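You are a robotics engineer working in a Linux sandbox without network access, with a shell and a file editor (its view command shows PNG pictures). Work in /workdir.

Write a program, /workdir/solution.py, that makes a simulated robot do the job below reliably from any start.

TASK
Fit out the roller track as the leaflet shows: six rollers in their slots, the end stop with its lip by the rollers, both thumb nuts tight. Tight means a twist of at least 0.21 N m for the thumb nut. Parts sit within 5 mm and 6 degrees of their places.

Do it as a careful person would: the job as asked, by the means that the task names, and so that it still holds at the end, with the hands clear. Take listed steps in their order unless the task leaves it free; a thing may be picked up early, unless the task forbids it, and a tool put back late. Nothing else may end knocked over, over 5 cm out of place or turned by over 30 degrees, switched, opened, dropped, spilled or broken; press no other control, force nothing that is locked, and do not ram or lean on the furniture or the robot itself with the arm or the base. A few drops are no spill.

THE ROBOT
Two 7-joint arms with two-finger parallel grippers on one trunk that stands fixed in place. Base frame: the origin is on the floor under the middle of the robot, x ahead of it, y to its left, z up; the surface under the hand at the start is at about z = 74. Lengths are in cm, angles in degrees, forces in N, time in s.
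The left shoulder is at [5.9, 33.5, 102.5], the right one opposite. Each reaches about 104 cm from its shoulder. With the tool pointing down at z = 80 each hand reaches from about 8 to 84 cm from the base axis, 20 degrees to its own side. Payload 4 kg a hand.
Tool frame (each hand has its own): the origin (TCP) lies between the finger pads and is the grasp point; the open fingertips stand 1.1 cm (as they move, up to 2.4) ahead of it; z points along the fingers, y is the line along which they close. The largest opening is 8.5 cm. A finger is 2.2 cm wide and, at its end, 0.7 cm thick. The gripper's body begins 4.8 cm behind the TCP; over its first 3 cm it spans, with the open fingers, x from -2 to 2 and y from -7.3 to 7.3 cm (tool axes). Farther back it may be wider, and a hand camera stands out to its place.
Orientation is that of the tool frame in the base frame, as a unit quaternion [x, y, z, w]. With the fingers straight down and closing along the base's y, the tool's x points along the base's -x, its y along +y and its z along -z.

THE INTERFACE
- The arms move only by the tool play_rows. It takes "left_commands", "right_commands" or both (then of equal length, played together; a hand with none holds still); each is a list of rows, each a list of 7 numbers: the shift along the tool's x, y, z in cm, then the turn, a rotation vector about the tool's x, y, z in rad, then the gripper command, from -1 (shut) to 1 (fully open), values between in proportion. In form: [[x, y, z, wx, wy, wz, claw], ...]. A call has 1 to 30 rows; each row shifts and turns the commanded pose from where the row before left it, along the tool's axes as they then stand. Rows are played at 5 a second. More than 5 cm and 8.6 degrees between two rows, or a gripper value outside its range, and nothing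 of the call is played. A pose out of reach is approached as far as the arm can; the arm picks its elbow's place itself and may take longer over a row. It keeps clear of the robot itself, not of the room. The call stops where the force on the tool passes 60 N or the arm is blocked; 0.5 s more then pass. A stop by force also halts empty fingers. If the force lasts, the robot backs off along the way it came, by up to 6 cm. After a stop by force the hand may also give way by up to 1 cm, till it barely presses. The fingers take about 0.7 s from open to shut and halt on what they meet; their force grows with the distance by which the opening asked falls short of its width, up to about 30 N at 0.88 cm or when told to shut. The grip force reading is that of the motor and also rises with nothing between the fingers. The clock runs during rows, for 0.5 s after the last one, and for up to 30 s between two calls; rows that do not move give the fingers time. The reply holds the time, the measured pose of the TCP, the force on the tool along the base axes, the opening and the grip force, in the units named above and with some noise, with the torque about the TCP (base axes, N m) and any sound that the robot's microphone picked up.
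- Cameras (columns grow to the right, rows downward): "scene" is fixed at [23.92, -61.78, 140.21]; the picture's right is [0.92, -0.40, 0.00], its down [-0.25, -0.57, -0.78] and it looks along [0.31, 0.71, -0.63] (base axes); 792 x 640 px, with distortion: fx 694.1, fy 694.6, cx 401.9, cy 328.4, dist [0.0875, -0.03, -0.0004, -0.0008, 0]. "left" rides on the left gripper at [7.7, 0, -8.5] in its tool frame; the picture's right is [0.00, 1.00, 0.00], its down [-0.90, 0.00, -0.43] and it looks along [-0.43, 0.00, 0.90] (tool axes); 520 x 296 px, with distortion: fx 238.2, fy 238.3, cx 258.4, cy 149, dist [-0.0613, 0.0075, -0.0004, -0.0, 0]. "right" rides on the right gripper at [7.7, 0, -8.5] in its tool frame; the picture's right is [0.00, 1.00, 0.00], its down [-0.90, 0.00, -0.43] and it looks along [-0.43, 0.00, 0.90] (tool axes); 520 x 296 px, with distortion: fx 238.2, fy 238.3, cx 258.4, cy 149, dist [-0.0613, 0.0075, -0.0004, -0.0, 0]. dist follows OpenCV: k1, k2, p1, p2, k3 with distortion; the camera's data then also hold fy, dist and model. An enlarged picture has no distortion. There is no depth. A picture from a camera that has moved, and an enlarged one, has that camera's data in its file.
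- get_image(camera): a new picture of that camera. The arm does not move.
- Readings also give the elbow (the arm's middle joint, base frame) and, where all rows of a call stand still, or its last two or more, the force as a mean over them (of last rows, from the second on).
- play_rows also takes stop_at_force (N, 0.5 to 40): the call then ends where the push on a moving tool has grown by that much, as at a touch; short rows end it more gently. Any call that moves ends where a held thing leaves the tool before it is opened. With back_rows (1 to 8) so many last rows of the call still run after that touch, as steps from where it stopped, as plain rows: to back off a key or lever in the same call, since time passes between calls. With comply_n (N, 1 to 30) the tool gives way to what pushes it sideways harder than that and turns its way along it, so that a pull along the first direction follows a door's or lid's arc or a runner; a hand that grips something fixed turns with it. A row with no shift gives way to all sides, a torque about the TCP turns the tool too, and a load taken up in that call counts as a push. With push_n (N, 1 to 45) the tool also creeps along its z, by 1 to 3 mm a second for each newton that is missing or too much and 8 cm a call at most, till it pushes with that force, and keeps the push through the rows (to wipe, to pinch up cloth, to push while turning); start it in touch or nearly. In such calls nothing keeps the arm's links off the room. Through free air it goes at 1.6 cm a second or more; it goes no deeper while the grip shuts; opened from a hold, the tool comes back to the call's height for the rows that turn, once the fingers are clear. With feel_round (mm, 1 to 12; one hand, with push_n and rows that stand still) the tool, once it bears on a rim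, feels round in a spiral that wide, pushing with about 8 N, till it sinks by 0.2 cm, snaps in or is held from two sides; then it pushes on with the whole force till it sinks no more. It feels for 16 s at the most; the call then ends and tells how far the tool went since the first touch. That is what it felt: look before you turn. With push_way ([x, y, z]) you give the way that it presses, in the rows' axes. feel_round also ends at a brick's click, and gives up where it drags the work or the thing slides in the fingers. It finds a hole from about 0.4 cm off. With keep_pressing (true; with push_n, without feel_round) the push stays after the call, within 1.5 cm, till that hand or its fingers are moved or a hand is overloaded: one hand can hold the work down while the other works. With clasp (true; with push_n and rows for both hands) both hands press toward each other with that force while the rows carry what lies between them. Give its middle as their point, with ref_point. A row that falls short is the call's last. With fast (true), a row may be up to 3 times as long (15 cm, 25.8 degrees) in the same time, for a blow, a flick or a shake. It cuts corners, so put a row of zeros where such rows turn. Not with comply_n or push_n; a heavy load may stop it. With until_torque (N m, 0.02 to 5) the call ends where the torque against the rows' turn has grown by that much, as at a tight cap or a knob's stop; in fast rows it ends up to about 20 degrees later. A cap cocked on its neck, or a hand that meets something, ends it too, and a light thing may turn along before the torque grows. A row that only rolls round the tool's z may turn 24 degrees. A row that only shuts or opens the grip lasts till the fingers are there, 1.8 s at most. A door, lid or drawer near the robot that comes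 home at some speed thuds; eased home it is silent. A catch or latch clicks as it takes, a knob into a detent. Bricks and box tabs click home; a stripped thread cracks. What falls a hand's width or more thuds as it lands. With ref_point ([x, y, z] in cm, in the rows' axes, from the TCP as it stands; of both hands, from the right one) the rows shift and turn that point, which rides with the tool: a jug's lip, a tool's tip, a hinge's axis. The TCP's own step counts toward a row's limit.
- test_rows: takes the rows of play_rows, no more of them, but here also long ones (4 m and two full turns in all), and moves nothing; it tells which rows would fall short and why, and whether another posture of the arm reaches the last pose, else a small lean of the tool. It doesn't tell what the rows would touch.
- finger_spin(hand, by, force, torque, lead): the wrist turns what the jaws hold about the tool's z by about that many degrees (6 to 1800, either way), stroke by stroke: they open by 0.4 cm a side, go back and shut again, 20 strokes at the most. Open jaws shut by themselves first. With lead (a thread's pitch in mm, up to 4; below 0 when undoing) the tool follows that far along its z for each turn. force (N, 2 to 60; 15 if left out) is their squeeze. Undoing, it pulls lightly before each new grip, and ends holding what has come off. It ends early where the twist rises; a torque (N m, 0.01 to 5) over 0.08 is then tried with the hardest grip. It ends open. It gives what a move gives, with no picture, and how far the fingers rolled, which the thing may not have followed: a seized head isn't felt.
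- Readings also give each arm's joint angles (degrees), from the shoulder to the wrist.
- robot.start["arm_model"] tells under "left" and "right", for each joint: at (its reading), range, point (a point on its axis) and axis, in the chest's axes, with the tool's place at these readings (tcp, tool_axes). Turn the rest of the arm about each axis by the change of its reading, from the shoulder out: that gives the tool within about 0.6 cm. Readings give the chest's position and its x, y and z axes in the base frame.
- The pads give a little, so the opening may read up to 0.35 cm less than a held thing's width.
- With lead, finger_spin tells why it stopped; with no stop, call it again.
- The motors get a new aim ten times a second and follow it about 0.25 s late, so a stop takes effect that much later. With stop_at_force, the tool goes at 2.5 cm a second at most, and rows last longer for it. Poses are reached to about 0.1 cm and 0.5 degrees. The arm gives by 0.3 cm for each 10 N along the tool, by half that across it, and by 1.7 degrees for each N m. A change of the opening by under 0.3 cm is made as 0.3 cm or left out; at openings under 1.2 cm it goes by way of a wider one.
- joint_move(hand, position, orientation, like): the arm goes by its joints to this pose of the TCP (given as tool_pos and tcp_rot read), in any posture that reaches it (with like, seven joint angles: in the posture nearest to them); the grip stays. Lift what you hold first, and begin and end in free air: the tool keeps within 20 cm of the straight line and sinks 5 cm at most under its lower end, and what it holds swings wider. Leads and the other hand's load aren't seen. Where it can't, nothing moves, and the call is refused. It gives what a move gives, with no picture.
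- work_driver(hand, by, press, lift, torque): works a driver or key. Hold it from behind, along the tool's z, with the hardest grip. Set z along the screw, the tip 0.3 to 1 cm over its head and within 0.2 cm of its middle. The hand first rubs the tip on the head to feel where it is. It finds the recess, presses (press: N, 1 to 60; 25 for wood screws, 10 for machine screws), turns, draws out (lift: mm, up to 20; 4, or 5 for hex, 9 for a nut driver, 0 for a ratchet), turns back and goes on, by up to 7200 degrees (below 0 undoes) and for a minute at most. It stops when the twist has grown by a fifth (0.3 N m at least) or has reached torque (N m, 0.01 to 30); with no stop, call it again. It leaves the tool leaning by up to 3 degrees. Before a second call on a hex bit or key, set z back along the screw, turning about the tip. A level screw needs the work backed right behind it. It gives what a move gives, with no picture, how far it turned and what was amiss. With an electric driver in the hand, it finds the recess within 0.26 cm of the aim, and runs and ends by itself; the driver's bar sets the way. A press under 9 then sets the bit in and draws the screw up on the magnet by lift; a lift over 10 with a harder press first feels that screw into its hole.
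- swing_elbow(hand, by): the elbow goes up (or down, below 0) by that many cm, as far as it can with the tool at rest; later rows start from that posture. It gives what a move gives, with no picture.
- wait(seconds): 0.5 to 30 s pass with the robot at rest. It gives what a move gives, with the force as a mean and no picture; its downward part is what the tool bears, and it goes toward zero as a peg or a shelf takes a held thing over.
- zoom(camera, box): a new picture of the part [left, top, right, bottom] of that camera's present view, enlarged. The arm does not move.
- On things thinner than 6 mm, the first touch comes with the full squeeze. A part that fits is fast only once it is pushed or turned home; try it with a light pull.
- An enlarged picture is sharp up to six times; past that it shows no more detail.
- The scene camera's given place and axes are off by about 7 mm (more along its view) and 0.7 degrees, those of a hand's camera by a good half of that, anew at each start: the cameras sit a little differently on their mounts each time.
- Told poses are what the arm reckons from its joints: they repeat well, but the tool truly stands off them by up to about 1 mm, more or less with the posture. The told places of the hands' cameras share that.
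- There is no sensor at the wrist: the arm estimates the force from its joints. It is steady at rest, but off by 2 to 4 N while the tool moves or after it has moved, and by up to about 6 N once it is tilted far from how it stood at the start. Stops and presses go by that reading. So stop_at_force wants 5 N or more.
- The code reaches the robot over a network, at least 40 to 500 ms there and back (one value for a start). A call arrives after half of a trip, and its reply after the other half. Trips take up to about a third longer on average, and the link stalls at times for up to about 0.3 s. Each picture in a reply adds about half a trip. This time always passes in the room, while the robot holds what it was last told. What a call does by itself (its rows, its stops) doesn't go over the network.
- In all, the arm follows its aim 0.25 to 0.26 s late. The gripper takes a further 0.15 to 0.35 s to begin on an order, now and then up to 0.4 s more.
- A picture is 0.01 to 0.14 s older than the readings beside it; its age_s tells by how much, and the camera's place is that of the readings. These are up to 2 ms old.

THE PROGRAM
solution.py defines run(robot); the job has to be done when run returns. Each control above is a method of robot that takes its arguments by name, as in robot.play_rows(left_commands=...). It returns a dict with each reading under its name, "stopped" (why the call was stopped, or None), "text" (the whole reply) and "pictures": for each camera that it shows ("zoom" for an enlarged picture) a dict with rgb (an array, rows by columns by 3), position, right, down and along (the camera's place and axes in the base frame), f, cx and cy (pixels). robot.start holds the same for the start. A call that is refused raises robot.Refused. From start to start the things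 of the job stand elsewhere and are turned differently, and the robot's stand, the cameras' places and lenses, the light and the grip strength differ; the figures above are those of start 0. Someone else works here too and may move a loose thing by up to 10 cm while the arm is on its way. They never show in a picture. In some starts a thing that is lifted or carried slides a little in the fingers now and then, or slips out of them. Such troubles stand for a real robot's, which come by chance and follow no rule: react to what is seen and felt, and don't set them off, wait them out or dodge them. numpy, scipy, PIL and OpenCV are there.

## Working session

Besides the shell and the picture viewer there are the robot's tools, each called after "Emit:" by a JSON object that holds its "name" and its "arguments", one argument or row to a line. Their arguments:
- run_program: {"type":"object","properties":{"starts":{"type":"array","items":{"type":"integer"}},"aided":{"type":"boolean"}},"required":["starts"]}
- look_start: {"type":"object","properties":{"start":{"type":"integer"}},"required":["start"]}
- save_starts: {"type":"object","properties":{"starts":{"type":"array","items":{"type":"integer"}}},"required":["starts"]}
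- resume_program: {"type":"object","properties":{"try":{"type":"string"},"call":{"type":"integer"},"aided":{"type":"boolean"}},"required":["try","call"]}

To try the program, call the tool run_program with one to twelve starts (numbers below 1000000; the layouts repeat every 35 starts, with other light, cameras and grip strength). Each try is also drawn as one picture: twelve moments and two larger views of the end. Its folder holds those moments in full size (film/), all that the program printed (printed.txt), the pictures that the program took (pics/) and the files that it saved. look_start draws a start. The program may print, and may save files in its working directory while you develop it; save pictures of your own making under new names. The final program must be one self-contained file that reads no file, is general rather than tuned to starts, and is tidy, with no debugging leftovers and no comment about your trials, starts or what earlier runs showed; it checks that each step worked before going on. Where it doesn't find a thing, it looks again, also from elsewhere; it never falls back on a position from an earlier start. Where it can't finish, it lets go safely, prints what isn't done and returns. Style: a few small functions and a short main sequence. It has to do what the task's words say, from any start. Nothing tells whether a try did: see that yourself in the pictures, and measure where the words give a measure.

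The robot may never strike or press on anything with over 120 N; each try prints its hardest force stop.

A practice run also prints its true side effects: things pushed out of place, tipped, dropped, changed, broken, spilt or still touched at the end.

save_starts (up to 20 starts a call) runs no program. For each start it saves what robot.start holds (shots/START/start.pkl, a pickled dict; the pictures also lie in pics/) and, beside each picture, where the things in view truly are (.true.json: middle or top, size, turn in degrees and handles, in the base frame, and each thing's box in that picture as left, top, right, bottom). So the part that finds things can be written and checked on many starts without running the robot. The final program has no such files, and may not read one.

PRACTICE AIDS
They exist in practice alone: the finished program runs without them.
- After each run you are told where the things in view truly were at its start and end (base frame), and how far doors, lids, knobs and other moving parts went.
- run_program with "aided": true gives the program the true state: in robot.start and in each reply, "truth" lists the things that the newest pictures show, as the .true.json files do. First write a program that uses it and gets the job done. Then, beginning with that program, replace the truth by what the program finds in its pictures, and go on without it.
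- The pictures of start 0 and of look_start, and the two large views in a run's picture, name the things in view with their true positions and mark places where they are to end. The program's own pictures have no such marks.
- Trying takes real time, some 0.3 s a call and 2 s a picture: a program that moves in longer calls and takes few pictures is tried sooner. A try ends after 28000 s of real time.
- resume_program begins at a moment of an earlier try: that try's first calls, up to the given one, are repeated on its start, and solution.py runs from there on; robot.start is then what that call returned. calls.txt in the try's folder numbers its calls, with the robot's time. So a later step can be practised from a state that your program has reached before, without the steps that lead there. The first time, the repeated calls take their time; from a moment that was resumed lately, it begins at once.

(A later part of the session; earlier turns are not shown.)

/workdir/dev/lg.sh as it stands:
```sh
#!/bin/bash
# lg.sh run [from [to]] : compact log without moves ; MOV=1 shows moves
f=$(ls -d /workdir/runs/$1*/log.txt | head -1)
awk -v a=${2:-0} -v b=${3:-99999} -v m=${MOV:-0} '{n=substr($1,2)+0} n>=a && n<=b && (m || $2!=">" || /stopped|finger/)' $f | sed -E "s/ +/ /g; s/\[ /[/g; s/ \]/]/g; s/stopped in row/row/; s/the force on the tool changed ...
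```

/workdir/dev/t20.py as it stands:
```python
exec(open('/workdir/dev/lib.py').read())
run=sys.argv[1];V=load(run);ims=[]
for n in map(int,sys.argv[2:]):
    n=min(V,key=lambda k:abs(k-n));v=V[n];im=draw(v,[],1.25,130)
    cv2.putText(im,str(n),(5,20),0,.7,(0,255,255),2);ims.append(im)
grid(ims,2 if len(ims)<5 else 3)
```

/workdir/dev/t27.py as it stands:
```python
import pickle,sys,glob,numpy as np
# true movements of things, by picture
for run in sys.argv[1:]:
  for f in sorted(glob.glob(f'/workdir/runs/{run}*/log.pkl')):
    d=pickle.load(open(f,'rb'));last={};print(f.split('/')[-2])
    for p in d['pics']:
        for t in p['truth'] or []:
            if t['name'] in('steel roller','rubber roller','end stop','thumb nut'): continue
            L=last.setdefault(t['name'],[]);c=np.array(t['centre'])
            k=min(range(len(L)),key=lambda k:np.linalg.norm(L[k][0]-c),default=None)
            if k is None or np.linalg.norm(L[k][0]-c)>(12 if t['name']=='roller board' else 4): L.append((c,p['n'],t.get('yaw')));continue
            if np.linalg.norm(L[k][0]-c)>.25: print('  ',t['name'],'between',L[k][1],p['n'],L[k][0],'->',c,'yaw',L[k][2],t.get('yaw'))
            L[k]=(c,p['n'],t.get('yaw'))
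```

Emit:
{"name": "run_program", "arguments": {
  "starts": [77,78,79,80,81,82,83,84,85,86,87,94],
  "aided": true
}}

```text
start 77: the program ran to its end; ended at 804 s after 215 calls; force stops 0; side effects: none; picture: runs/015_start77/film.png
truly, at the start (base frame, cm): steel roller middle [49.2, -34.4, 76.3], turned 99.0 degrees; steel roller middle [64.6, 36.5, 76.3], turned 106.0 degrees; steel roller middle [50.1, -40.5, 76.3], turned 99.0 degrees; rubber roller middle [66.2, 30.5, 76.3], turned 106.0 degrees; steel roller middle [67.9, 24.5, 76.3], turned 106.0 degrees; rubber roller middle [48.3, -28.3, 76.3], turned 99.0 degrees; end stop middle [75.0, 7.8, 76.5], turned 9.0 degrees; thumb nut middle [71.7, -11.7, 74.8], turned 145.0 degrees; thumb nut middle [72.0, -19.1, 74.8], turned -172.0 degrees; roller board middle [66.2, 30.5, 74.6], turned -74.0 degrees; roller board middle [49.2, -34.4, 74.6], turned -81.0 degrees; tape hub middle [55.3, -50.6, 76.4], turned 90.0 degrees; hub board middle [60.0, -56.0, 74.6], turned -90.0 degrees; tape hub middle [64.7, -56.0, 76.4], turned 90.0 degrees; tape hub middle [55.3, -61.4, 76.4], turned 90.0 degrees; address label middle [54.5, 52.5, 81.5], turned -90.0 degrees
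truly, at the end (base frame, cm): steel roller middle [60.1, 3.0, 78.0], turned 90.0 degrees; steel roller middle [60.1, 8.0, 78.0], turned 90.0 degrees; steel roller middle [60.1, -7.0, 78.0], turned 90.0 degrees; rubber roller middle [60.1, -12.0, 78.0], turned 90.0 degrees; steel roller middle [60.2, 13.1, 78.0], turned 90.0 degrees; rubber roller middle [60.1, -2.0, 78.0], turned 90.0 degrees; end stop middle [60.0, -18.8, 81.5], turned -90.0 degrees; thumb nut middle [67.6, -18.8, 80.2], turned -35.0 degrees; thumb nut middle [52.4, -18.8, 80.2], turned -172.0 degrees; address label middle [54.5, 52.5, 81.5], turned -90.0 degrees; roller board middle [49.2, -34.4, 74.6], turned -81.0 degrees; tape hub middle [55.3, -50.6, 76.4], turned 90.0 degrees; teal mailer right inner wall middle [37.3, 59.2, 74.1], turned to 0.0 degrees (shut 90.0, open 0.0); label feeder middle [58.6, 52.5, 77.7], turned -90.0 degrees; teal mailer right wall top middle [37.3, 62.4, 74.1], turned to 0.0 degrees (shut 90.0, open 0.0); tape hub middle [55.3, -61.4, 76.4], turned 90.0 degrees
truly, parts that move: teal mailer right inner wall turns from 90 (shut) to 0 (open) degrees: 0 at the start, 0 to 0 on the way, 0 at the end; teal mailer right wall top turns from 90 (shut) to 0 (open) degrees: 0 at the start, 0 to 0 on the way, 0 at the end; teal mailer right outer wall turns from 90 (shut) to 0 (open) degrees: -0 at the start, -0 to -0 on the way, -0 at the end; teal mailer right back ear turns from 90 (shut) to 0 (open) degrees: 0 at the start, 0 to 0 on the way, 0 at the end; teal mailer right lid wing turns from 90 (shut) to 0 (open) degrees: 0 at the start, 0 to 0 on the way, 0 at the end

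start 78: the program ran to its end; ended at 858 s after 326 calls; force stops 0; side effects: none; picture: runs/015_start78/film.png
truly, at the start (base frame, cm): steel roller middle [50.3, -20.9, 76.3], turned 100.0 degrees; steel roller middle [54.0, 42.5, 76.3], turned 92.0 degrees; steel roller middle [51.4, -27.0, 76.3], turned 100.0 degrees; rubber roller middle [54.2, 36.3, 76.3], turned 92.0 degrees; steel roller middle [54.4, 30.1, 76.3], turned 92.0 degrees; rubber roller middle [49.3, -14.8, 76.3], turned 100.0 degrees; end stop middle [74.3, 19.6, 76.5], turned -3.0 degrees; thumb nut middle [75.7, -2.9, 74.8], turned -55.0 degrees; thumb nut middle [70.3, 0.1, 74.8], turned 5.0 degrees; roller board middle [50.3, -20.9, 74.6], turned -80.0 degrees; tape hub middle [55.3, -40.6, 76.4], turned 90.0 degrees; roller board middle [54.2, 36.3, 74.6], turned -88.0 degrees; hub board middle [60.0, -46.0, 74.6], turned -90.0 degrees; tape hub middle [64.7, -46.0, 76.4], turned 90.0 degrees; tape hub middle [55.3, -51.4, 76.4], turned 90.0 degrees
truly, at the end (base frame, cm): steel roller middle [60.0, 13.0, 78.0], turned 90.0 degrees; steel roller middle [60.0, 18.0, 78.0], turned 90.0 degrees; steel roller middle [60.1, 3.0, 78.0], turned 90.0 degrees; rubber roller middle [60.0, 8.0, 78.0], turned 90.0 degrees; steel roller middle [60.1, 23.0, 78.0], turned 90.0 degrees; rubber roller middle [60.0, -2.0, 78.0], turned 90.0 degrees; end stop middle [59.9, -8.9, 81.5], turned -90.0 degrees; thumb nut middle [67.6, -8.8, 80.2], turned 160.0 degrees; thumb nut middle [70.3, 0.1, 74.8], turned 5.0 degrees; roller track leaflet middle [89.8, 2.2, 87.3], turned -89.0 degrees; roller board middle [54.2, 36.4, 74.6], turned -88.0 degrees; address label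 middle [54.6, 62.5, 81.5], turned -90.0 degrees; roller board middle [50.3, -21.0, 74.6], turned -80.0 degrees; label feeder middle [58.6, 62.5, 77.7], turned -90.0 degrees
truly, parts that move: teal mailer right inner wall turns from 90 (shut) to 0 (open) degrees: 0 at the start, 0 to 0 on the way, 0 at the end
nut: no such part is in sight and within reach
nut: no such part is in sight and within reach
nut: no such part is in sight and within reach
nut: no such part is in sight and within reach
Traceback (most recent call last):
  File "solution.py", line 942, in run
    _run(LOG)
    ~~~~^^^^^
  File "solution.py", line 864, in run
    job.fit_part(place)
    ~~~~~~~~~~~~^^^^^^^
  File "solution.py", line 851, in fit_part
    if self.bring(place):
       ~~~~~~~~~~^^^^^^^
  File "solution.py", line 923, in _limited
    if j.setbacks >= 4: raise RuntimeError('too many setbacks')
                        ^^^^^^^^^^^^^^^^^^^^^^^^^^^^^^^^^^^^^^^
RuntimeError: too many setbacks

start 79: the program ran to its end; ended at 981 s after 299 calls; force stops 0; side effects: none; picture: runs/015_start79/film.png
truly, at the start (base frame, cm): steel roller middle [50.8, -22.5, 76.3], turned 107.0 degrees; steel roller middle [46.7, 44.0, 76.3], turned 120.0 degrees; steel roller middle [52.6, -28.5, 76.3], turned 107.0 degrees; rubber roller middle [49.8, 38.6, 76.3], turned 120.0 degrees; steel roller middle [52.9, 33.2, 76.3], turned 120.0 degrees; rubber roller middle [48.9, -16.6, 76.3], turned 107.0 degrees; end stop middle [74.8, 22.9, 76.5], turned -15.0 degrees; thumb nut middle [62.4, 0.8, 74.8], turned 27.0 degrees; thumb nut middle [76.5, -4.9, 74.8], turned -80.0 degrees; roller board middle [50.8, -22.5, 74.6], turned -73.0 degrees; tape hub middle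 [55.3, -40.6, 76.4], turned 90.0 degrees; hub board middle [60.0, -46.0, 74.6], turned -90.0 degrees; tape hub middle [64.7, -46.0, 76.4], turned 90.0 degrees; tape hub middle [55.3, -51.4, 76.4], turned 90.0 degrees; roller board middle [49.8, 38.6, 74.6], turned -60.0 degrees
truly, at the end (base frame, cm): steel roller middle [60.0, 13.0, 78.0], turned 90.0 degrees; steel roller middle [60.0, 18.0, 78.0], turned 90.0 degrees; steel roller middle [60.0, 3.0, 78.0], turned 90.0 degrees; rubber roller middle [60.0, 8.0, 78.0], turned 90.0 degrees; steel roller middle [60.0, 23.1, 78.0], turned 90.0 degrees; rubber roller middle [60.1, -2.0, 78.0], turned 90.0 degrees; end stop middle [60.0, -8.9, 81.5], turned -90.0 degrees; thumb nut middle [67.6, -8.8, 80.2], turned 94.0 degrees; roller board middle [49.8, 38.7, 74.6], turned -60.0 degrees; tape hub middle [55.3, -40.6, 76.4], turned 90.0 degrees; tape hub middle [55.3, -51.4, 76.4], turned 90.0 degrees; address label middle [54.5, 62.5, 81.5], turned -90.0 degrees; hub board middle [60.0, -46.0, 74.6], turned -90.0 degrees; roller board middle [50.8, -22.5, 74.6], turned -73.0 degrees; tape hub middle [64.7, -46.0, 76.4], turned 90.0 degrees; label feeder middle [58.6, 62.5, 77.7], turned -90.0 degrees
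truly, parts that move: teal mailer right inner wall turns from 90 (shut) to 0 (open) degrees: 0 at the start, 0 to 0 on the way, 0 at the end

start 80: the program ran to its end; ended at 619 s after 301 calls; force stops 0; side effects: none; picture: runs/015_start80/film.png
truly, at the start (base frame, cm): steel roller middle [71.8, -24.8, 76.3], turned 94.0 degrees; steel roller middle [56.3, 46.8, 76.3], turned 91.0 degrees; steel roller middle [72.2, -31.0, 76.3], turned 94.0 degrees; rubber roller middle [56.4, 40.6, 76.3], turned 91.0 degrees; steel roller middle [56.5, 34.4, 76.3], turned 91.0 degrees; rubber roller middle [71.3, -18.6, 76.3], turned 94.0 degrees; end stop middle [62.0, 13.2, 76.5], turned -163.0 degrees; thumb nut middle [70.3, -1.2, 74.8], turned -127.0 degrees; thumb nut middle [63.3, -0.6, 74.8], turned 4.0 degrees; tape hub middle [55.3, -40.6, 76.4], turned 90.0 degrees; roller board middle [71.8, -24.8, 74.6], turned -86.0 degrees; hub board middle [60.0, -46.0, 74.6], turned -90.0 degrees; tape hub middle [64.7, -46.0, 76.4], turned 90.0 degrees; tape hub middle [55.3, -51.4, 76.4], turned 90.0 degrees
truly, at the end (base frame, cm): steel roller middle [60.1, 13.0, 78.0], turned 90.0 degrees; steel roller middle [60.0, 18.0, 78.0], turned 90.0 degrees; steel roller middle [60.0, 3.0, 78.0], turned 90.0 degrees; rubber roller middle [60.1, 8.0, 78.0], turned 90.0 degrees; steel roller middle [60.1, 23.0, 78.0], turned 90.0 degrees; rubber roller middle [60.0, -2.0, 78.0], turned 90.0 degrees; end stop middle [45.5, -5.7, 76.5], turned 180.0 degrees; thumb nut middle [70.3, -1.2, 74.8], turned -127.0 degrees; thumb nut middle [42.5, -20.6, 74.8], turned 102.0 degrees; roller track leaflet middle [86.4, 11.4, 87.3], turned -86.0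 degrees; roller board middle [56.4, 40.5, 74.6], turned -89.0 degrees; address label middle [54.5, 62.5, 81.5], turned -90.0 degrees; roller board middle [71.8, -24.8, 74.6], turned -86.0 degrees; label feeder middle [58.6, 62.5, 77.7], turned -90.0 degrees
truly, parts that move: teal mailer right inner wall turns from 90 (shut) to 0 (open) degrees: 0 at the start, 0 to 0 on the way, 0 at the end; teal mailer right back ear turns from 90 (shut) to 0 (open) degrees: 0 at the start, 0 to 0 on the way, 0 at the end
rubber: the part has not stayed where it was put
rubber: the part is not where it was
rubber: the part is not where it was
rubber: the part has not stayed where it was put
Traceback (most recent call last):
  File "solution.py", line 942, in run
    _run(LOG)
    ~~~~^^^^^
  File "solution.py", line 864, in run
    job.fit_part(place)
    ~~~~~~~~~~~~^^^^^^^
  File "solution.py", line 851, in fit_part
    if self.bring(place):
       ~~~~~~~~~~^^^^^^^
  File "solution.py", line 923, in _limited
    if j.setbacks >= 4: raise RuntimeError('too many setbacks')
                        ^^^^^^^^^^^^^^^^^^^^^^^^^^^^^^^^^^^^^^^
RuntimeError: too many setbacks

start 81: the program ran to its end; ended at 819 s after 235 calls; force stops 0; side effects: none; picture: runs/015_start81/film.png
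truly, at the start (base frame, cm): steel roller middle [56.7, -27.7, 76.3], turned 81.0 degrees; steel roller middle [67.2, 43.1, 76.3], turned 116.0 degrees; steel roller middle [55.7, -33.8, 76.3], turned 81.0 degrees; rubber roller middle [69.8, 37.5, 76.3], turned 116.0 degrees; steel roller middle [72.5, 31.9, 76.3], turned 116.0 degrees; rubber roller middle [57.7, -21.6, 76.3], turned 81.0 degrees; end stop middle [80.2, 10.3, 76.5], turned -9.0 degrees; thumb nut middle [82.1, -9.3, 74.8], turned -128.0 degrees; thumb nut middle [69.9, -20.4, 74.8], turned -164.0 degrees; roller board middle [56.7, -27.7, 74.6], turned -99.0 degrees; tape hub middle [60.3, -45.6, 76.4], turned 90.0 degrees
truly, at the end (base frame, cm): steel roller middle [65.0, 8.0, 78.0], turned 90.0 degrees; steel roller middle [65.1, 18.0, 78.0], turned 90.0 degrees; steel roller middle [65.0, -2.0, 78.0], turned 90.0 degrees; rubber roller middle [65.0, -7.0, 78.0], turned 90.0 degrees; steel roller middle [65.1, 13.0, 78.0], turned 90.0 degrees; rubber roller middle [65.1, 3.0, 78.0], turned 90.0 degrees; end stop middle [64.9, -13.8, 81.5], turned -90.0 degrees; thumb nut middle [57.4, -13.8, 80.2], turned -67.0 degrees; thumb nut middle [72.6, -13.8, 80.2], turned 137.0 degrees; address label middle [59.5, 57.5, 81.5], turned -90.0 degrees; tape hub middle [60.3, -45.6, 76.4], turned 90.0 degrees; roller board middle [56.7, -27.7, 74.6], turned -99.0 degrees; tape hub middle [60.3, -56.4, 76.4], turned 90.0 degrees; label feeder middle [63.6, 57.5, 77.7], turned -90.0 degrees; hub board middle [65.0, -51.0, 74.6], turned -90.0 degrees; tape hub middle [69.7, -51.0, 76.4], turned 90.0 degrees
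truly, parts that move: teal mailer right inner wall turns from 90 (shut) to 0 (open) degrees: 0 at the start, 0 to 0 on the way, 0 at the end; teal mailer right wall top turns from 90 (shut) to 0 (open) degrees: 0 at the start, 0 to 0 on the way, 0 at the end

start 82: the program ran to its end; ended at 920 s after 287 calls; force stops 0; side effects: none; picture: runs/015_start82/film.png
truly, at the start (base frame, cm): steel roller middle [58.6, -27.5, 76.3], turned 122.0 degrees; steel roller middle [46.5, 39.1, 76.3], turned 108.0 degrees; steel roller middle [61.9, -32.8, 76.3], turned 122.0 degrees; rubber roller middle [48.4, 33.2, 76.3], turned 108.0 degrees; steel roller middle [50.3, 27.3, 76.3], turned 108.0 degrees; rubber roller middle [55.3, -22.2, 76.3], turned 122.0 degrees; end stop middle [76.9, 17.1, 76.5], turned 2.0 degrees; thumb nut middle [59.5, -5.2, 74.8], turned -69.0 degrees; thumb nut middle [74.6, -2.1, 74.8], turned -34.0 degrees; roller board middle [48.4, 33.2, 74.6], turned -72.0 degrees; roller board middle [58.6, -27.5, 74.6], turned -58.0 degrees; tape hub middle [55.3, -45.6, 76.4], turned 90.0 degrees; address label middle [54.6, 57.5, 81.5], turned -90.0 degrees; hub board middle [60.0, -51.0, 74.6], turned -90.0 degrees; tape hub middle [64.7, -51.0, 76.4], turned 90.0 degrees; label feeder middle [58.6, 57.5, 77.7], turned -90.0 degrees
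truly, at the end (base frame, cm): steel roller middle [60.0, 8.0, 78.0], turned 90.0 degrees; steel roller middle [60.1, 13.0, 78.0], turned 90.0 degrees; steel roller middle [60.1, -2.0, 78.0], turned 90.0 degrees; rubber roller middle [60.0, 3.0, 78.0], turned 90.0 degrees; steel roller middle [60.0, 18.0, 78.0], turned 90.0 degrees; rubber roller middle [60.0, -7.0, 78.0], turned 90.0 degrees; end stop middle [60.0, -13.8, 81.5], turned -90.0 degrees; thumb nut middle [67.6, -13.8, 80.2], turned 166.0 degrees; roller board middle [48.4, 33.3, 74.6], turned -72.0 degrees; address label middle [54.6, 57.5, 81.5], turned -90.0 degrees; tape hub middle [55.3, -45.6, 76.4], turned 90.0 degrees; tape hub middle [55.3, -56.4, 76.4], turned 90.0 degrees; teal mailer right inner wall middle [37.3, 64.2, 74.1], turned to 0.0 degrees (shut 90.0, open 0.0); label feeder middle [58.6, 57.5, 77.7], turned -90.0 degrees; hub board middle [60.0, -51.0, 74.6], turned -90.0 degrees; roller board middle [58.6, -27.6, 74.6], turned -58.0 degrees
truly, parts that move: teal mailer right inner wall turns from 90 (shut) to 0 (open) degrees: 0 at the start, 0 to 0 on the way, 0 at the end; teal mailer right wall top turns from 90 (shut) to 0 (open) degrees: 0 at the start, 0 to 0 on the way, 0 at the end; teal mailer right outer wall turns from 90 (shut) to 0 (open) degrees: -0 at the start, -0 to -0 on the way, -0 at the end; teal mailer right back ear turns from 90 (shut) to 0 (open) degrees: 0 at the start, 0 to 0 on the way, 0 at the end

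start 83: the program ran to its end; ended at 939 s after 290 calls; force stops 0; side effects: none; picture: runs/015_start83/film.png
truly, at the start (base frame, cm): steel roller middle [56.8, -34.0, 76.3], turned 83.0 degrees; steel roller middle [65.0, 37.4, 76.3], turned 128.0 degrees; steel roller middle [56.0, -40.2, 76.3], turned 83.0 degrees; rubber roller middle [68.9, 32.5, 76.3], turned 128.0 degrees; steel roller middle [72.7, 27.6, 76.3], turned 128.0 degrees; rubber roller middle [57.5, -27.9, 76.3], turned 83.0 degrees; end stop middle [80.5, 7.4, 76.5], turned -2.0 degrees; thumb nut middle [79.8, -15.2, 74.8], turned 79.0 degrees; thumb nut middle [66.6, -4.1, 74.8], turned 160.0 degrees; roller board middle [56.8, -34.0, 74.6], turned -97.0 degrees; roller board middle [68.9, 32.5, 74.6], turned -52.0 degrees; tape hub middle [60.3, -50.6, 76.4], turned 90.0 degrees; address label middle [59.5, 52.5, 81.5], turned -90.0 degrees; label feeder middle [63.6, 52.5, 77.7], turned -90.0 degrees; hub board middle [65.0, -56.0, 74.6], turned -90.0 degrees
truly, at the end (base frame, cm): steel roller middle [65.1, 3.0, 78.0], turned 90.0 degrees; steel roller middle [65.1, 13.0, 78.0], turned 90.0 degrees; steel roller middle [65.0, -7.0, 78.0], turned 90.0 degrees; rubber roller middle [64.9, -12.0, 78.0], turned 90.0 degrees; steel roller middle [65.0, 8.0, 78.0], turned 90.0 degrees; rubber roller middle [65.0, -2.0, 78.0], turned 90.0 degrees; end stop middle [64.9, -18.9, 81.5], turned -90.0 degrees; thumb nut middle [57.4, -18.8, 80.2], turned 81.0 degrees; thumb nut middle [72.6, -18.8, 80.2], turned 20.0 degrees; address label middle [59.5, 52.5, 81.5], turned -90.0 degrees; roller board middle [56.8, -34.0, 74.6], turned -97.0 degrees; tape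 hub middle [60.3, -50.6, 76.4], turned 90.0 degrees; label feeder middle [63.6, 52.5, 77.7], turned -90.0 degrees; teal mailer right front ear middle [33.8, 66.5, 74.1], turned to -0.0 degrees (shut 90.0, open 0.0); tape hub middle [60.3, -61.4, 76.4], turned 90.0 degrees; teal mailer right back ear middle [50.7, 66.5, 74.1], turned to 0.0 degrees (shut 90.0, open 0.0)
truly, parts that move: teal mailer right inner wall turns from 90 (shut) to 0 (open) degrees: 0 at the start, 0 to 0 on the way, 0 at the end; teal mailer right wall top turns from 90 (shut) to 0 (open) degrees: 0 at the start, 0 to 0 on the way, 0 at the end; teal mailer right outer wall turns from 90 (shut) to 0 (open) degrees: -0 at the start, -0 to -0 on the way, -0 at the end; teal mailer right front ear turns from 90 (shut) to 0 (open) degrees: -0 at the start, -0 to -0 on the way, -0 at the end; teal mailer right back ear turns from 90 (shut) to 0 (open) degrees: 0 at the start, 0 to 0 on the way, 0 at the end

start 84: the program ran to its end; ended at 924 s after 288 calls; force stops 0; side effects: none; picture: runs/015_start84/film.png
truly, at the start (base frame, cm): steel roller middle [67.7, -28.7, 76.3], turned 110.0 degrees; steel roller middle [54.0, 38.2, 76.3], turned 92.0 degrees; steel roller middle [69.8, -34.5, 76.3], turned 110.0 degrees; rubber roller middle [54.2, 32.0, 76.3], turned 92.0 degrees; steel roller middle [54.4, 25.8, 76.3], turned 92.0 degrees; rubber roller middle [65.5, -22.9, 76.3], turned 110.0 degrees; end stop middle [76.2, 29.3, 76.5], turned -167.0 degrees; thumb nut middle [66.9, -4.0, 74.8], turned -144.0 degrees; thumb nut middle [78.6, -10.5, 74.8], turned 106.0 degrees; roller board middle [54.2, 32.0, 74.6], turned -88.0 degrees; address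 label middle [59.6, 57.5, 81.5], turned -90.0 degrees; roller board middle [67.7, -28.7, 74.6], turned -70.0 degrees
truly, at the end (base frame, cm): steel roller middle [65.0, 8.0, 78.0], turned 90.0 degrees; steel roller middle [65.0, 13.0, 78.0], turned 90.0 degrees; steel roller middle [65.0, -2.0, 78.0], turned 90.0 degrees; rubber roller middle [65.1, 3.0, 78.0], turned 90.0 degrees; steel roller middle [64.9, 18.0, 78.0], turned 90.0 degrees; rubber roller middle [65.0, -7.0, 78.0], turned 90.0 degrees; end stop middle [65.1, -13.8, 81.5], turned -91.0 degrees; thumb nut middle [72.6, -13.8, 80.2], turned -78.0 degrees; thumb nut middle [57.4, -13.8, 80.2], turned 111.0 degrees; roller board middle [54.2, 32.0, 74.6], turned -88.0 degrees; tape hub middle [60.3, -45.6, 76.4], turned 90.0 degrees; tape hub middle [60.3, -56.4, 76.4], turned 90.0 degrees; hub board middle [65.0, -51.0, 74.6], turned -90.0 degrees; tape hub middle [69.7, -51.0, 76.4], turned 90.0 degrees; teal mailer right back ear middle [50.8, 71.5, 74.1], turned to 0.0 degrees (shut 90.0, open 0.0); roller board middle [67.7, -28.7, 74.6], turned -70.0 degrees
truly, parts that move: teal mailer right inner wall turns from 90 (shut) to 0 (open) degrees: 0 at the start, 0 to 0 on the way, 0 at the end; teal mailer right wall top turns from 90 (shut) to 0 (open) degrees: 0 at the start, 0 to 0 on the way, 0 at the end; teal mailer right outer wall turns from 90 (shut) to 0 (open) degrees: -0 at the start, -0 to -0 on the way, -0 at the end; teal mailer right front ear turns from 90 (shut) to 0 (open) degrees: -0 at the start, -0 to -0 on the way, -0 at the end; teal mailer right back ear turns from 90 (shut) to 0 (open) degrees: 0 at the start, 0 to 0 on the way, 0 at the end

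start 85: the program ran to its end; ended at 999 s after 373 calls; force stops 0; side effects: none; picture: runs/015_start85/film.png
truly, at the start (base frame, cm): steel roller middle [53.5, -17.8, 76.3], turned 74.0 degrees; steel roller middle [55.4, 53.8, 76.3], turned 97.0 degrees; steel roller middle [51.9, -23.8, 76.3], turned 74.0 degrees; rubber roller middle [56.2, 47.7, 76.3], turned 97.0 degrees; steel roller middle [56.9, 41.5, 76.3], turned 97.0 degrees; rubber roller middle [55.2, -11.8, 76.3], turned 74.0 degrees; end stop middle [74.5, 29.3, 76.5], turned -168.0 degrees; thumb nut middle [75.1, 11.7, 74.8], turned -140.0 degrees; thumb nut middle [74.7, 4.2, 74.8], turned -127.0 degrees; roller board middle [56.2, 47.7, 74.6], turned -83.0 degrees; roller board middle [53.5, -17.8, 74.6], turned -106.0 degrees; address label middle [54.5, 67.5, 81.5], turned -90.0 degrees; tape hub middle [55.3, -35.6, 76.4], turned 90.0 degrees; label feeder middle [58.6, 67.5, 77.7], turned -90.0 degrees
truly, at the end (base frame, cm): steel roller middle [60.1, 23.0, 78.0], turned 90.0 degrees; steel roller middle [60.0, 8.0, 78.0], turned 90.0 degrees; steel roller middle [59.9, 18.0, 78.0], turned 90.0 degrees; rubber roller middle [60.0, 13.0, 78.0], turned 90.0 degrees; steel roller middle [60.1, 28.1, 78.0], turned 90.0 degrees; rubber roller middle [60.0, 3.1, 78.0], turned 90.0 degrees; end stop middle [59.9, -3.9, 81.5], turned -90.0 degrees; thumb nut middle [71.8, -0.8, 74.8], turned -108.0 degrees; thumb nut middle [67.6, -3.8, 80.2], turned -125.0 degrees; roller board middle [53.5, -17.8, 74.6], turned -106.0 degrees; roller board middle [56.2, 47.7, 74.6], turned -83.0 degrees; address label middle [54.5, 67.5, 81.5], turned -90.0 degrees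; roller track leaflet middle [93.5, 17.3, 87.3], turned -89.0 degrees; label feeder middle [58.6, 67.5, 77.7], turned -90.0 degrees; teal mailer right inner wall middle [37.3, 74.2, 74.1], turned to 0.0 degrees (shut 90.0, open 0.0); tape hub middle [55.3, -35.6, 76.4], turned 90.0 degrees
truly, parts that move: teal mailer right inner wall turns from 90 (shut) to 0 (open) degrees: 0 at the start, 0 to 0 on the way, 0 at the end; teal mailer right wall top turns from 90 (shut) to 0 (open) degrees: 0 at the start, 0 to 0 on the way, 0 at the end; teal mailer right lid wing turns from 90 (shut) to 0 (open) degrees: 0 at the start, 0 to 0 on the way, 0 at the end; teal mailer right back ear turns from 90 (shut) to 0 (open) degrees: 0 at the start, 0 to 0 on the way, 0 at the end
steel: the part is not where it was
nut: the hand was stopped on its way
nut: no such part is in sight and within reach
nut: no such part is in sight and within reach
nut: no such part is in sight and within reach
Traceback (most recent call last):
  File "solution.py", line 942, in run
    _run(LOG)
    ~~~~^^^^^
  File "solution.py", line 864, in run
    job.fit_part(place)
    ~~~~~~~~~~~~^^^^^^^
  File "solution.py", line 851, in fit_part
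    if self.bring(place):
       ~~~~~~~~~~^^^^^^^
  File "solution.py", line 923, in _limited
    if j.setbacks >= 4: raise RuntimeError('too many setbacks')
                        ^^^^^^^^^^^^^^^^^^^^^^^^^^^^^^^^^^^^^^^
RuntimeError: too many setbacks

start 86: the program ran to its end; ended at 949 s after 293 calls; force stops 0; side effects: none; picture: runs/015_start86/film.png
truly, at the start (base frame, cm): steel roller middle [67.4, -25.0, 76.3], turned 87.0 degrees; steel roller middle [48.4, 42.4, 76.3], turned 100.0 degrees; steel roller middle [67.1, -31.2, 76.3], turned 87.0 degrees; rubber roller middle [49.5, 36.3, 76.3], turned 100.0 degrees; steel roller middle [50.6, 30.2, 76.3], turned 100.0 degrees; rubber roller middle [67.7, -18.8, 76.3], turned 87.0 degrees; end stop middle [74.7, 20.4, 76.5], turned 6.0 degrees; thumb nut middle [61.4, 8.5, 74.8], turned -166.0 degrees; thumb nut middle [74.5, -1.2, 74.8], turned 101.0 degrees; roller board middle [49.5, 36.3, 74.6], turned -80.0 degrees; tape hub middle [55.3, -40.6, 76.4], turned 90.0 degrees; roller board middle [67.4, -25.0, 74.6], turned -93.0 degrees; hub board middle [60.0, -46.0, 74.6], turned -90.0 degrees; tape hub middle [64.7, -46.0, 76.4], turned 90.0 degrees; tape hub middle [55.3, -51.4, 76.4], turned 90.0 degrees
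truly, at the end (base frame, cm): steel roller middle [60.0, 13.0, 78.0], turned 90.0 degrees; steel roller middle [60.2, 18.0, 78.0], turned 90.0 degrees; steel roller middle [60.0, 3.0, 78.0], turned 90.0 degrees; rubber roller middle [60.0, 8.0, 78.0], turned 90.0 degrees; steel roller middle [60.1, 23.0, 78.0], turned 90.0 degrees; rubber roller middle [60.1, -2.0, 78.0], turned 90.0 degrees; end stop middle [59.9, -8.9, 81.5], turned -90.0 degrees; thumb nut middle [67.6, -8.8, 80.2], turned 75.0 degrees; thumb nut middle [52.4, -8.8, 80.2], turned 43.0 degrees; roller board middle [49.5, 36.3, 74.6], turned -80.0 degrees; tape hub middle [55.3, -40.6, 76.4], turned 90.0 degrees; tape hub middle [55.3, -51.4, 76.4], turned 90.0 degrees; address label middle [54.6, 62.5, 81.5], turned -90.0 degrees; hub board middle [60.0, -46.0, 74.6], turned -90.0 degrees; tape hub middle [64.7, -46.0, 76.4], turned 90.0 degrees; label feeder middle [58.6, 62.5, 77.7], turned -90.0 degrees
truly, parts that move: teal mailer right inner wall turns from 90 (shut) to 0 (open) degrees: 0 at the start, 0 to 0 on the way, 0 at the end

start 87: the program ran to its end; ended at 902 s after 281 calls; force stops 0; side effects: none; picture: runs/015_start87/film.png
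truly, at the start (base frame, cm): steel roller middle [59.7, -25.3, 76.3], turned 92.0 degrees; steel roller middle [58.0, 47.7, 76.3], turned 113.0 degrees; steel roller middle [59.9, -31.5, 76.3], turned 92.0 degrees; rubber roller middle [60.5, 42.0, 76.3], turned 113.0 degrees; steel roller middle [62.9, 36.3, 76.3], turned 113.0 degrees; rubber roller middle [59.5, -19.1, 76.3], turned 92.0 degrees; end stop middle [75.0, 14.8, 76.5], turned -166.0 degrees; thumb nut middle [61.5, 5.8, 74.8], turned 8.0 degrees; thumb nut middle [72.9, -15.4, 74.8], turned 37.0 degrees; roller board middle [59.7, -25.3, 74.6], turned -88.0 degrees; tape hub middle [55.3, -40.6, 76.4], turned 90.0 degrees; hub board middle [60.0, -46.0, 74.6], turned -90.0 degrees; tape hub middle [64.7, -46.0, 76.4], turned 90.0 degrees; tape hub middle [55.3, -51.4, 76.4], turned 90.0 degrees
truly, at the end (base frame, cm): steel roller middle [60.0, 13.0, 78.0], turned 90.0 degrees; steel roller middle [60.1, 18.0, 78.0], turned 90.0 degrees; steel roller middle [60.1, 3.0, 78.0], turned 90.0 degrees; rubber roller middle [60.0, 8.0, 78.0], turned 90.0 degrees; steel roller middle [60.1, 23.0, 78.0], turned 90.0 degrees; rubber roller middle [60.1, -2.0, 78.0], turned 90.0 degrees; end stop middle [59.9, -8.7, 81.5], turned -90.0 degrees; thumb nut middle [67.6, -8.8, 80.2], turned -110.0 degrees; thumb nut middle [52.4, -8.8, 80.2], turned -22.0 degrees; tape hub middle [55.3, -40.6, 76.4], turned 90.0 degrees; tape hub middle [55.3, -51.4, 76.4], turned 90.0 degrees; address label middle [54.5, 62.5, 81.5], turned -90.0 degrees; hub board middle [60.0, -46.0, 74.6], turned -90.0 degrees; roller board middle [60.5, 42.0, 74.6], turned -67.0 degrees; tape hub middle [64.7, -46.0, 76.4], turned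 90.0 degrees; label feeder middle [58.6, 62.5, 77.7], turned -90.0 degrees
truly, parts that move: teal mailer right inner wall turns from 90 (shut) to 0 (open) degrees: 0 at the start, 0 to 0 on the way, 0 at the end
rubber: the part has not stayed where it was put

start 94: the program ran to its end; ended at 821 s after 440 calls; force stops 0; side effects: none; picture: runs/015_start94/film.png
truly, at the start (base frame, cm): steel roller middle [77.0, -24.8, 76.3], turned 97.0 degrees; steel roller middle [62.3, 46.1, 76.3], turned 122.0 degrees; steel roller middle [77.7, -31.0, 76.3], turned 97.0 degrees; rubber roller middle [65.6, 40.8, 76.3], turned 122.0 degrees; steel roller middle [68.9, 35.6, 76.3], turned 122.0 degrees; rubber roller middle [76.3, -18.7, 76.3], turned 97.0 degrees; end stop middle [84.7, 19.8, 76.5], turned -1.0 degrees; thumb nut middle [71.7, 13.9, 74.8], turned 104.0 degrees; thumb nut middle [69.7, 7.9, 74.8], turned -134.0 degrees; roller board middle [65.6, 40.8, 74.6], turned -58.0 degrees
truly, at the end (base frame, cm): steel roller middle [70.1, 13.0, 78.0], turned 90.0 degrees; steel roller middle [70.0, 23.0, 78.0], turned 90.0 degrees; steel roller middle [69.8, 3.0, 78.0], turned 90.0 degrees; rubber roller middle [70.1, 8.0, 78.0], turned 90.0 degrees; steel roller middle [70.2, 18.0, 78.0], turned 90.0 degrees; rubber roller middle [70.2, -2.0, 78.0], turned 90.0 degrees; end stop middle [70.0, -8.8, 81.5], turned -90.0 degrees; thumb nut middle [55.5, 0.2, 74.8], turned 14.0 degrees; thumb nut middle [55.6, -5.7, 74.8], turned 135.0 degrees; tape hub middle [65.3, -40.6, 76.4], turned 90.0 degrees; tape hub middle [65.3, -51.4, 76.4], turned 90.0 degrees; roller board middle [65.6, 40.8, 74.6], turned -58.0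 degrees; address label middle [64.6, 62.5, 81.5], turned -90.0 degrees; teal mailer right inner wall middle [47.3, 69.2, 74.1], turned to 0.0 degrees (shut 90.0, open 0.0); teal mailer right wall top middle [47.3, 72.4, 74.1], turned to 0.0 degrees (shut 90.0, open 0.0); hub board middle [70.0, -46.0, 74.6], turned -90.0 degrees
truly, parts that move: teal mailer right inner wall turns from 90 (shut) to 0 (open) degrees: 0 at the start, 0 to 0 on the way, 0 at the end; teal mailer right wall top turns from 90 (shut) to 0 (open) degrees: 0 at the start, 0 to 0 on the way, 0 at the end; teal mailer right front ear turns from 90 (shut) to 0 (open) degrees: -0 at the start, -0 to -0 on the way, -0 at the end; teal mailer right outer wall turns from 90 (shut) to 0 (open) degrees: -0 at the start, -0 to -0 on the way, -0 at the end; teal mailer right back ear turns from 90 (shut) to 0 (open) degrees: 0 at the start, 0 to 0 on the way, 0 at the end
Not done (no try worked): nut, nut
```

```bash
cd /workdir; python3 dev/st.py 015; python3 dev/t27.py 015
```

```text
015_start77 ste1 ste1 ste1 ste1 rub1 rub1 sto1 nut1 nut1
015_start78 ste1 ste1 ste1 ste1 rub1 rub1 sto1 nut1
     [230] next_move no such part is in sight and within reach
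     [254] next_move no such part is in sight and within reach
     [278] next_move no such part is in sight and within reach
     [302] next_move no such part is in sight and within reach
015_start79 NUT1 ste1 ste1 ste1 ste1 rub1 rub1 sto1 nut1 nut1
015_start80 STO1 NUT1 ste1 ste1 ste1 ste1 rub1 rub1 rub0 rub0 rub0
     [36] slide stop [0.06 0.73 0.56] ERR [-0.03 -0.05 -0.13]tilt 1
     [187] release the part has not stayed where it was put
     [214] pick the part is not where it was
     [243] pick the part is not where it was
     [277] release the part has not stayed where it was put
015_start81 ste1 ste1 ste1 ste1 rub1 rub1 sto1 nut1 NUT1 nut1
015_start82 NUT1 ste1 ste1 ste1 ste1 rub1 rub1 sto1 nut1 nut1
015_start83 NUT1 ste1 ste1 ste1 ste1 rub1 rub1 sto1 nut1 nut1
015_start84 NUT1 ste1 ste1 ste1 ste1 rub1 rub1 sto1 nut1 nut1
015_start85 ste1 ste1 ste1 ste0 ste1 rub1 rub1 sto1 nut1 nut0
     [94] pick the part is not where it was
     [187] slide stop [ 0.03 0.55 -0.19] ERR [-0.04 0. -0.09]tilt 0
     [277] DROP nut at [ 70.37 -4.74 88.47 149.89 -4.67 -7.65]
     [277] travel the hand was stopped on its way
     [277] set_down the hand was stopped on its way
     [301] next_move no such part is in sight and within reach
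     [325] next_move no such part is in sight and within reach
     [349] next_move no such part is in sight and within reach
015_start86 NUT1 ste1 ste1 ste1 ste1 rub1 rub1 sto1 nut1 nut1
015_start87 NUT1 ste1 ste1 ste1 ste1 rub1 rub1 rub0 sto1 nut1 nut1
     [164] release the part has not stayed where it was put
015_start94 NUT1 NUT1 ste1 ste1 ste1 ste1 rub1 rub1 sto1 NUT1 NUT1 NUT1 NUT1 NUT1 NUT1 NUT1 NUT1 NUT1 NUT1 NUT1 NUT1
gripping nut 41 mean [-0.03 -0.02 -0.07] sd [0.05 0.04 0.06] max [0.14 0.1  0.22]
gripping rubber 26 mean [-0.04 -0.01 -0.07] sd [0.05 0.06 0.05] max [0.12 0.16 0.17]
gripping steel 48 mean [-0.06 -0.01 -0.11] sd [0.05 0.05 0.04] max [0.16 0.14 0.21]
gripping stop 12 mean [ 0.03  0.   -0.12] sd [0.06 0.07 0.09] max [0.13 0.21 0.35]
held nut 120 mean [-0.07 -0.03 -0.08] sd [0.07 0.06 0.08] max [0.25 0.22 0.28]
held rubber 72 mean [-0.05 -0.01 -0.  ] sd [0.08 0.05 0.06] max [0.25 0.15 0.18]
held steel 144 mean [-0.02 -0.01 -0.03] sd [0.06 0.04 0.05] max [0.22 0.12 0.2 ]
held stop 36 mean [ 0.02  0.01 -0.08] sd [0.05 0.04 0.08] max [0.15 0.09 0.31]
released nut 40 mean [-0.05 -0.01 -0.12] sd [0.05 0.05 0.09] max [0.19 0.21 0.38]
released rubber 23 mean [ 0.02 -0.03  0.03] sd [0.13 0.06 0.19] max [0.36 0.13 0.59]
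released steel 48 mean [ 0.02 -0.   -0.03] sd [0.11 0.05 0.12] max [0.29 0.15 0.27]
released stop 12 mean [ 0.01  0.02 -0.14] sd [0.04 0.05 0.09] max [0.11 0.1  0.32]
015_start77
015_start78
015_start79
015_start80
015_start81
015_start82
015_start83
015_start84
015_start85
   roller track leaflet between 90 94 [91.9 17.2 87.3] -> [93.5 17.3 87.3] yaw -90.0 -89.0
015_start86
015_start87
015_start94
```

```bash
cd /workdir && MOV=1 dev/lg.sh 015_start85 88 96 | cut -c1-200; dev/lg.sh 015_start85 118 120| cut -c1-330;  MOV=1 dev/lg.sh 015_start85 268 279 | cut -c1-260; dev/lg.sh 015_start85 300 302; python3 dev/t20.py 015_start85 90 94 273 286
```

```text
[88] > play_r r 2 t=207.2 [59.65 17.99 79.78 -179.77 .13 -8.02] gap 3.68 F [.9, .2, 1.2] Tz .01 q7 -49.6 
[89] > play_r r 8 t=209.5 [59.09 17.43 87.78 -179.77 .13 -8.02] gap 3.68 F [2.1, -.4, -1.1] Tz .15 q7 -48.2 
[90] measure steel [59.87 18.02 77.98 -179.92 .03 .] sh .80 [.8 .8] ERR [-.03 .02 -.02] .1 true [59.9, 18.0, 78.0] tilt 90
[90] released steel off [.13 -.02 -.04 .08 .04 .] ERR [-.04 .02 -.04] .1 true [59.9, 18.0, 78.0] tilt 90
[90] PLAN steel left final cost 17.0 take [88. 9. 78. 176. -2. -32.] give [59. 8. 80. -180. . -32.]
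[91] > play_r l 2 t=211.3 [38.01 41.91 99.98 90.16 .16 .] gap 4.47 F [-.4, 1.0, .4] Tz -.03 q7 111.8 
[92] > play_r r 22 t=216.6 [37.98 -42.03 99.89 -90.08 .41 .24] gap 3.68 F [1.4, .9, -.2] Tz .03 q7 94.4 
[93] > play_r l 24 t=222.2 [87.61 8.87 85.79 176.18 -2.11 -32.01] gap 4.47 F [.7, 1.6, .8] Tz -.21 q7 -1.0 
[94] measure steel [91.01 7.77 76.03 -8.58 -.07 .01] sh .00 [.14 .32] ERR [31.11 -10.23 -1.97] -8.6 true [59.9, 18.0, 78.0] tilt 90
[94] SETBACK in pick the part is not where it was
[95] > play_r l 2 t=224.4 [87.6 8.86 85.86 176.18 -2.11 -32.01] gap 8.47 F [.3, 1.2, .9] Tz -.19 q7 -.9 
[96] > play_r l 30 t=231.2 [50.07 17.54 99.54 21.32 .01 -1.28] gap 8.47 F [.9, .4, -2.1] Tz .02 q7 143.5 
[118] survey track [59.99 -3.8 74. . . .] mounts [.11 -.09 -.6 -.11] [.1 .2 1.02 -.12] cpu 103
[118] loose steel [55.4 54. 75.9 7.6 -.2] rubber [56.2 47.6 76.3 6.9 -.1] rubber [55.2 -11.9 76.3 164.4 .] stop [74.5 29.2 74. -78.4 .1] nut [75.1 11.7 74.9 . .] nut [74.7 4.2 74.9 . .]
[118] PLAN steel left final cost 14.2 take [55. 54. 78. -172. . -.] give [60. 8. 80. -180. 0 .]
[268] > play_r l 8 t=771.7 [67.24 -3.54 90.67 159.07 -4.72 -7.88] gap 4.41 F [-.7, .7, -1.6] Tz -.08 q7 -10.3 
[269] measure nut [67.59 -3.77 80.19 30. . .] sh .96 [.96 .96] ERR [-.01 .03 -.01] .0 true [67.6, -3.8, 80.2] tilt 0
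[269] released nut off [-.03 .07 -.24 . . .] ERR [-.07 .04 -.24] .0 true [67.6, -3.8, 80.2] tilt 0
[269] PLAN nut left final cost 17.4 take [75. 12. 77. 120. -8. -4.] give [52. -4. 83. 150. -4. -8.]
[270] > play_r l 2 t=773.2 [67.24 -3.55 90.64 159.07 -4.72 -7.88] gap 4.41 F [-.7, .7, -1.7] Tz -.09 q7 -10.3 
[271] > play_r l 12 t=776.3 [74.83 11.96 85.04 120.18 -7.91 -4.32] gap 4.41 F [-1.6, .0, .1] Tz .07 q7 43.2 
[272] measure nut [75.11 11.64 74.89 . . .] sh 1.00 [1. 1.] ERR [.01 -.06 .09] .0 true [75.1, 11.7, 74.8] tilt 0
[273] > play_r l 11 {saf: 10} t=780.2 [74.98 11.91 78.38 120.34 -7.9 -4.33] gap 4.41 F [-.8, 1.2, .5] Tz -.11 q7 43.5 
[274] measure nut [75.07 11.74 74.63 . . .] sh .98 [.98 .98] ERR [-.03 .04 -.17] .0 true [75.1, 11.7, 74.8] tilt 0
[275] > play_r l 4 {saf: 10} t=782.0 [74.96 11.98 76.95 119.77 -7.7 -4.82] gap 4.41 F [-.5, 1.5, -.1] Tz -.13 q7 44.0 
[276] > play_r l 2 t=783.6 [74.97 11.98 76.94 119.77 -7.7 -4.82] gap 2.93 F [-.5, 1.5, .0] Tz -.13 q7 44.0 
[276] gripping nut gap 2.93 ERR [-.02 .01 -.12] .0 true [75.1, 11.7, 74.8] tilt 0
[277] > play_r l 19 t=786.8 [70.37 -4.74 88.47 149.89 -4.67 -7.65] gap .0 F [-1.4, 2.3, -1.3] Tz -.01 q7 -.8 {'stopped': 'row 12 (left hand): the held thing left the tool; the commanded pose is now the measured
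[277] SETBACK in travel the hand was stopped on its way
[277] SETBACK in set_down the hand was stopped on its way
[278] > play_r l 2 t=788.4 [70.39 -4.71 88.48 150. -4.66 -7.66] gap 1.19 F [-.9, 2.3, -1.1] Tz -.06 q7 -.8 
[279] > play_r l 2 t=790.3 [70.39 -4.71 88.49 150. -4.66 -7.66] gap 8.47 F [-.9, 2.3, -1.0] Tz -.06 q7 -.8 
[301] survey track [59.99 -3.8 74. . . .] mounts [.11 -.09 -.6 -.11] [.1 .2 1.02 -.12] cpu 109
[301] loose nut [71.8 -.8 74.8 . .]
[301] SETBACK in next_move no such part is in sight and within reach
```

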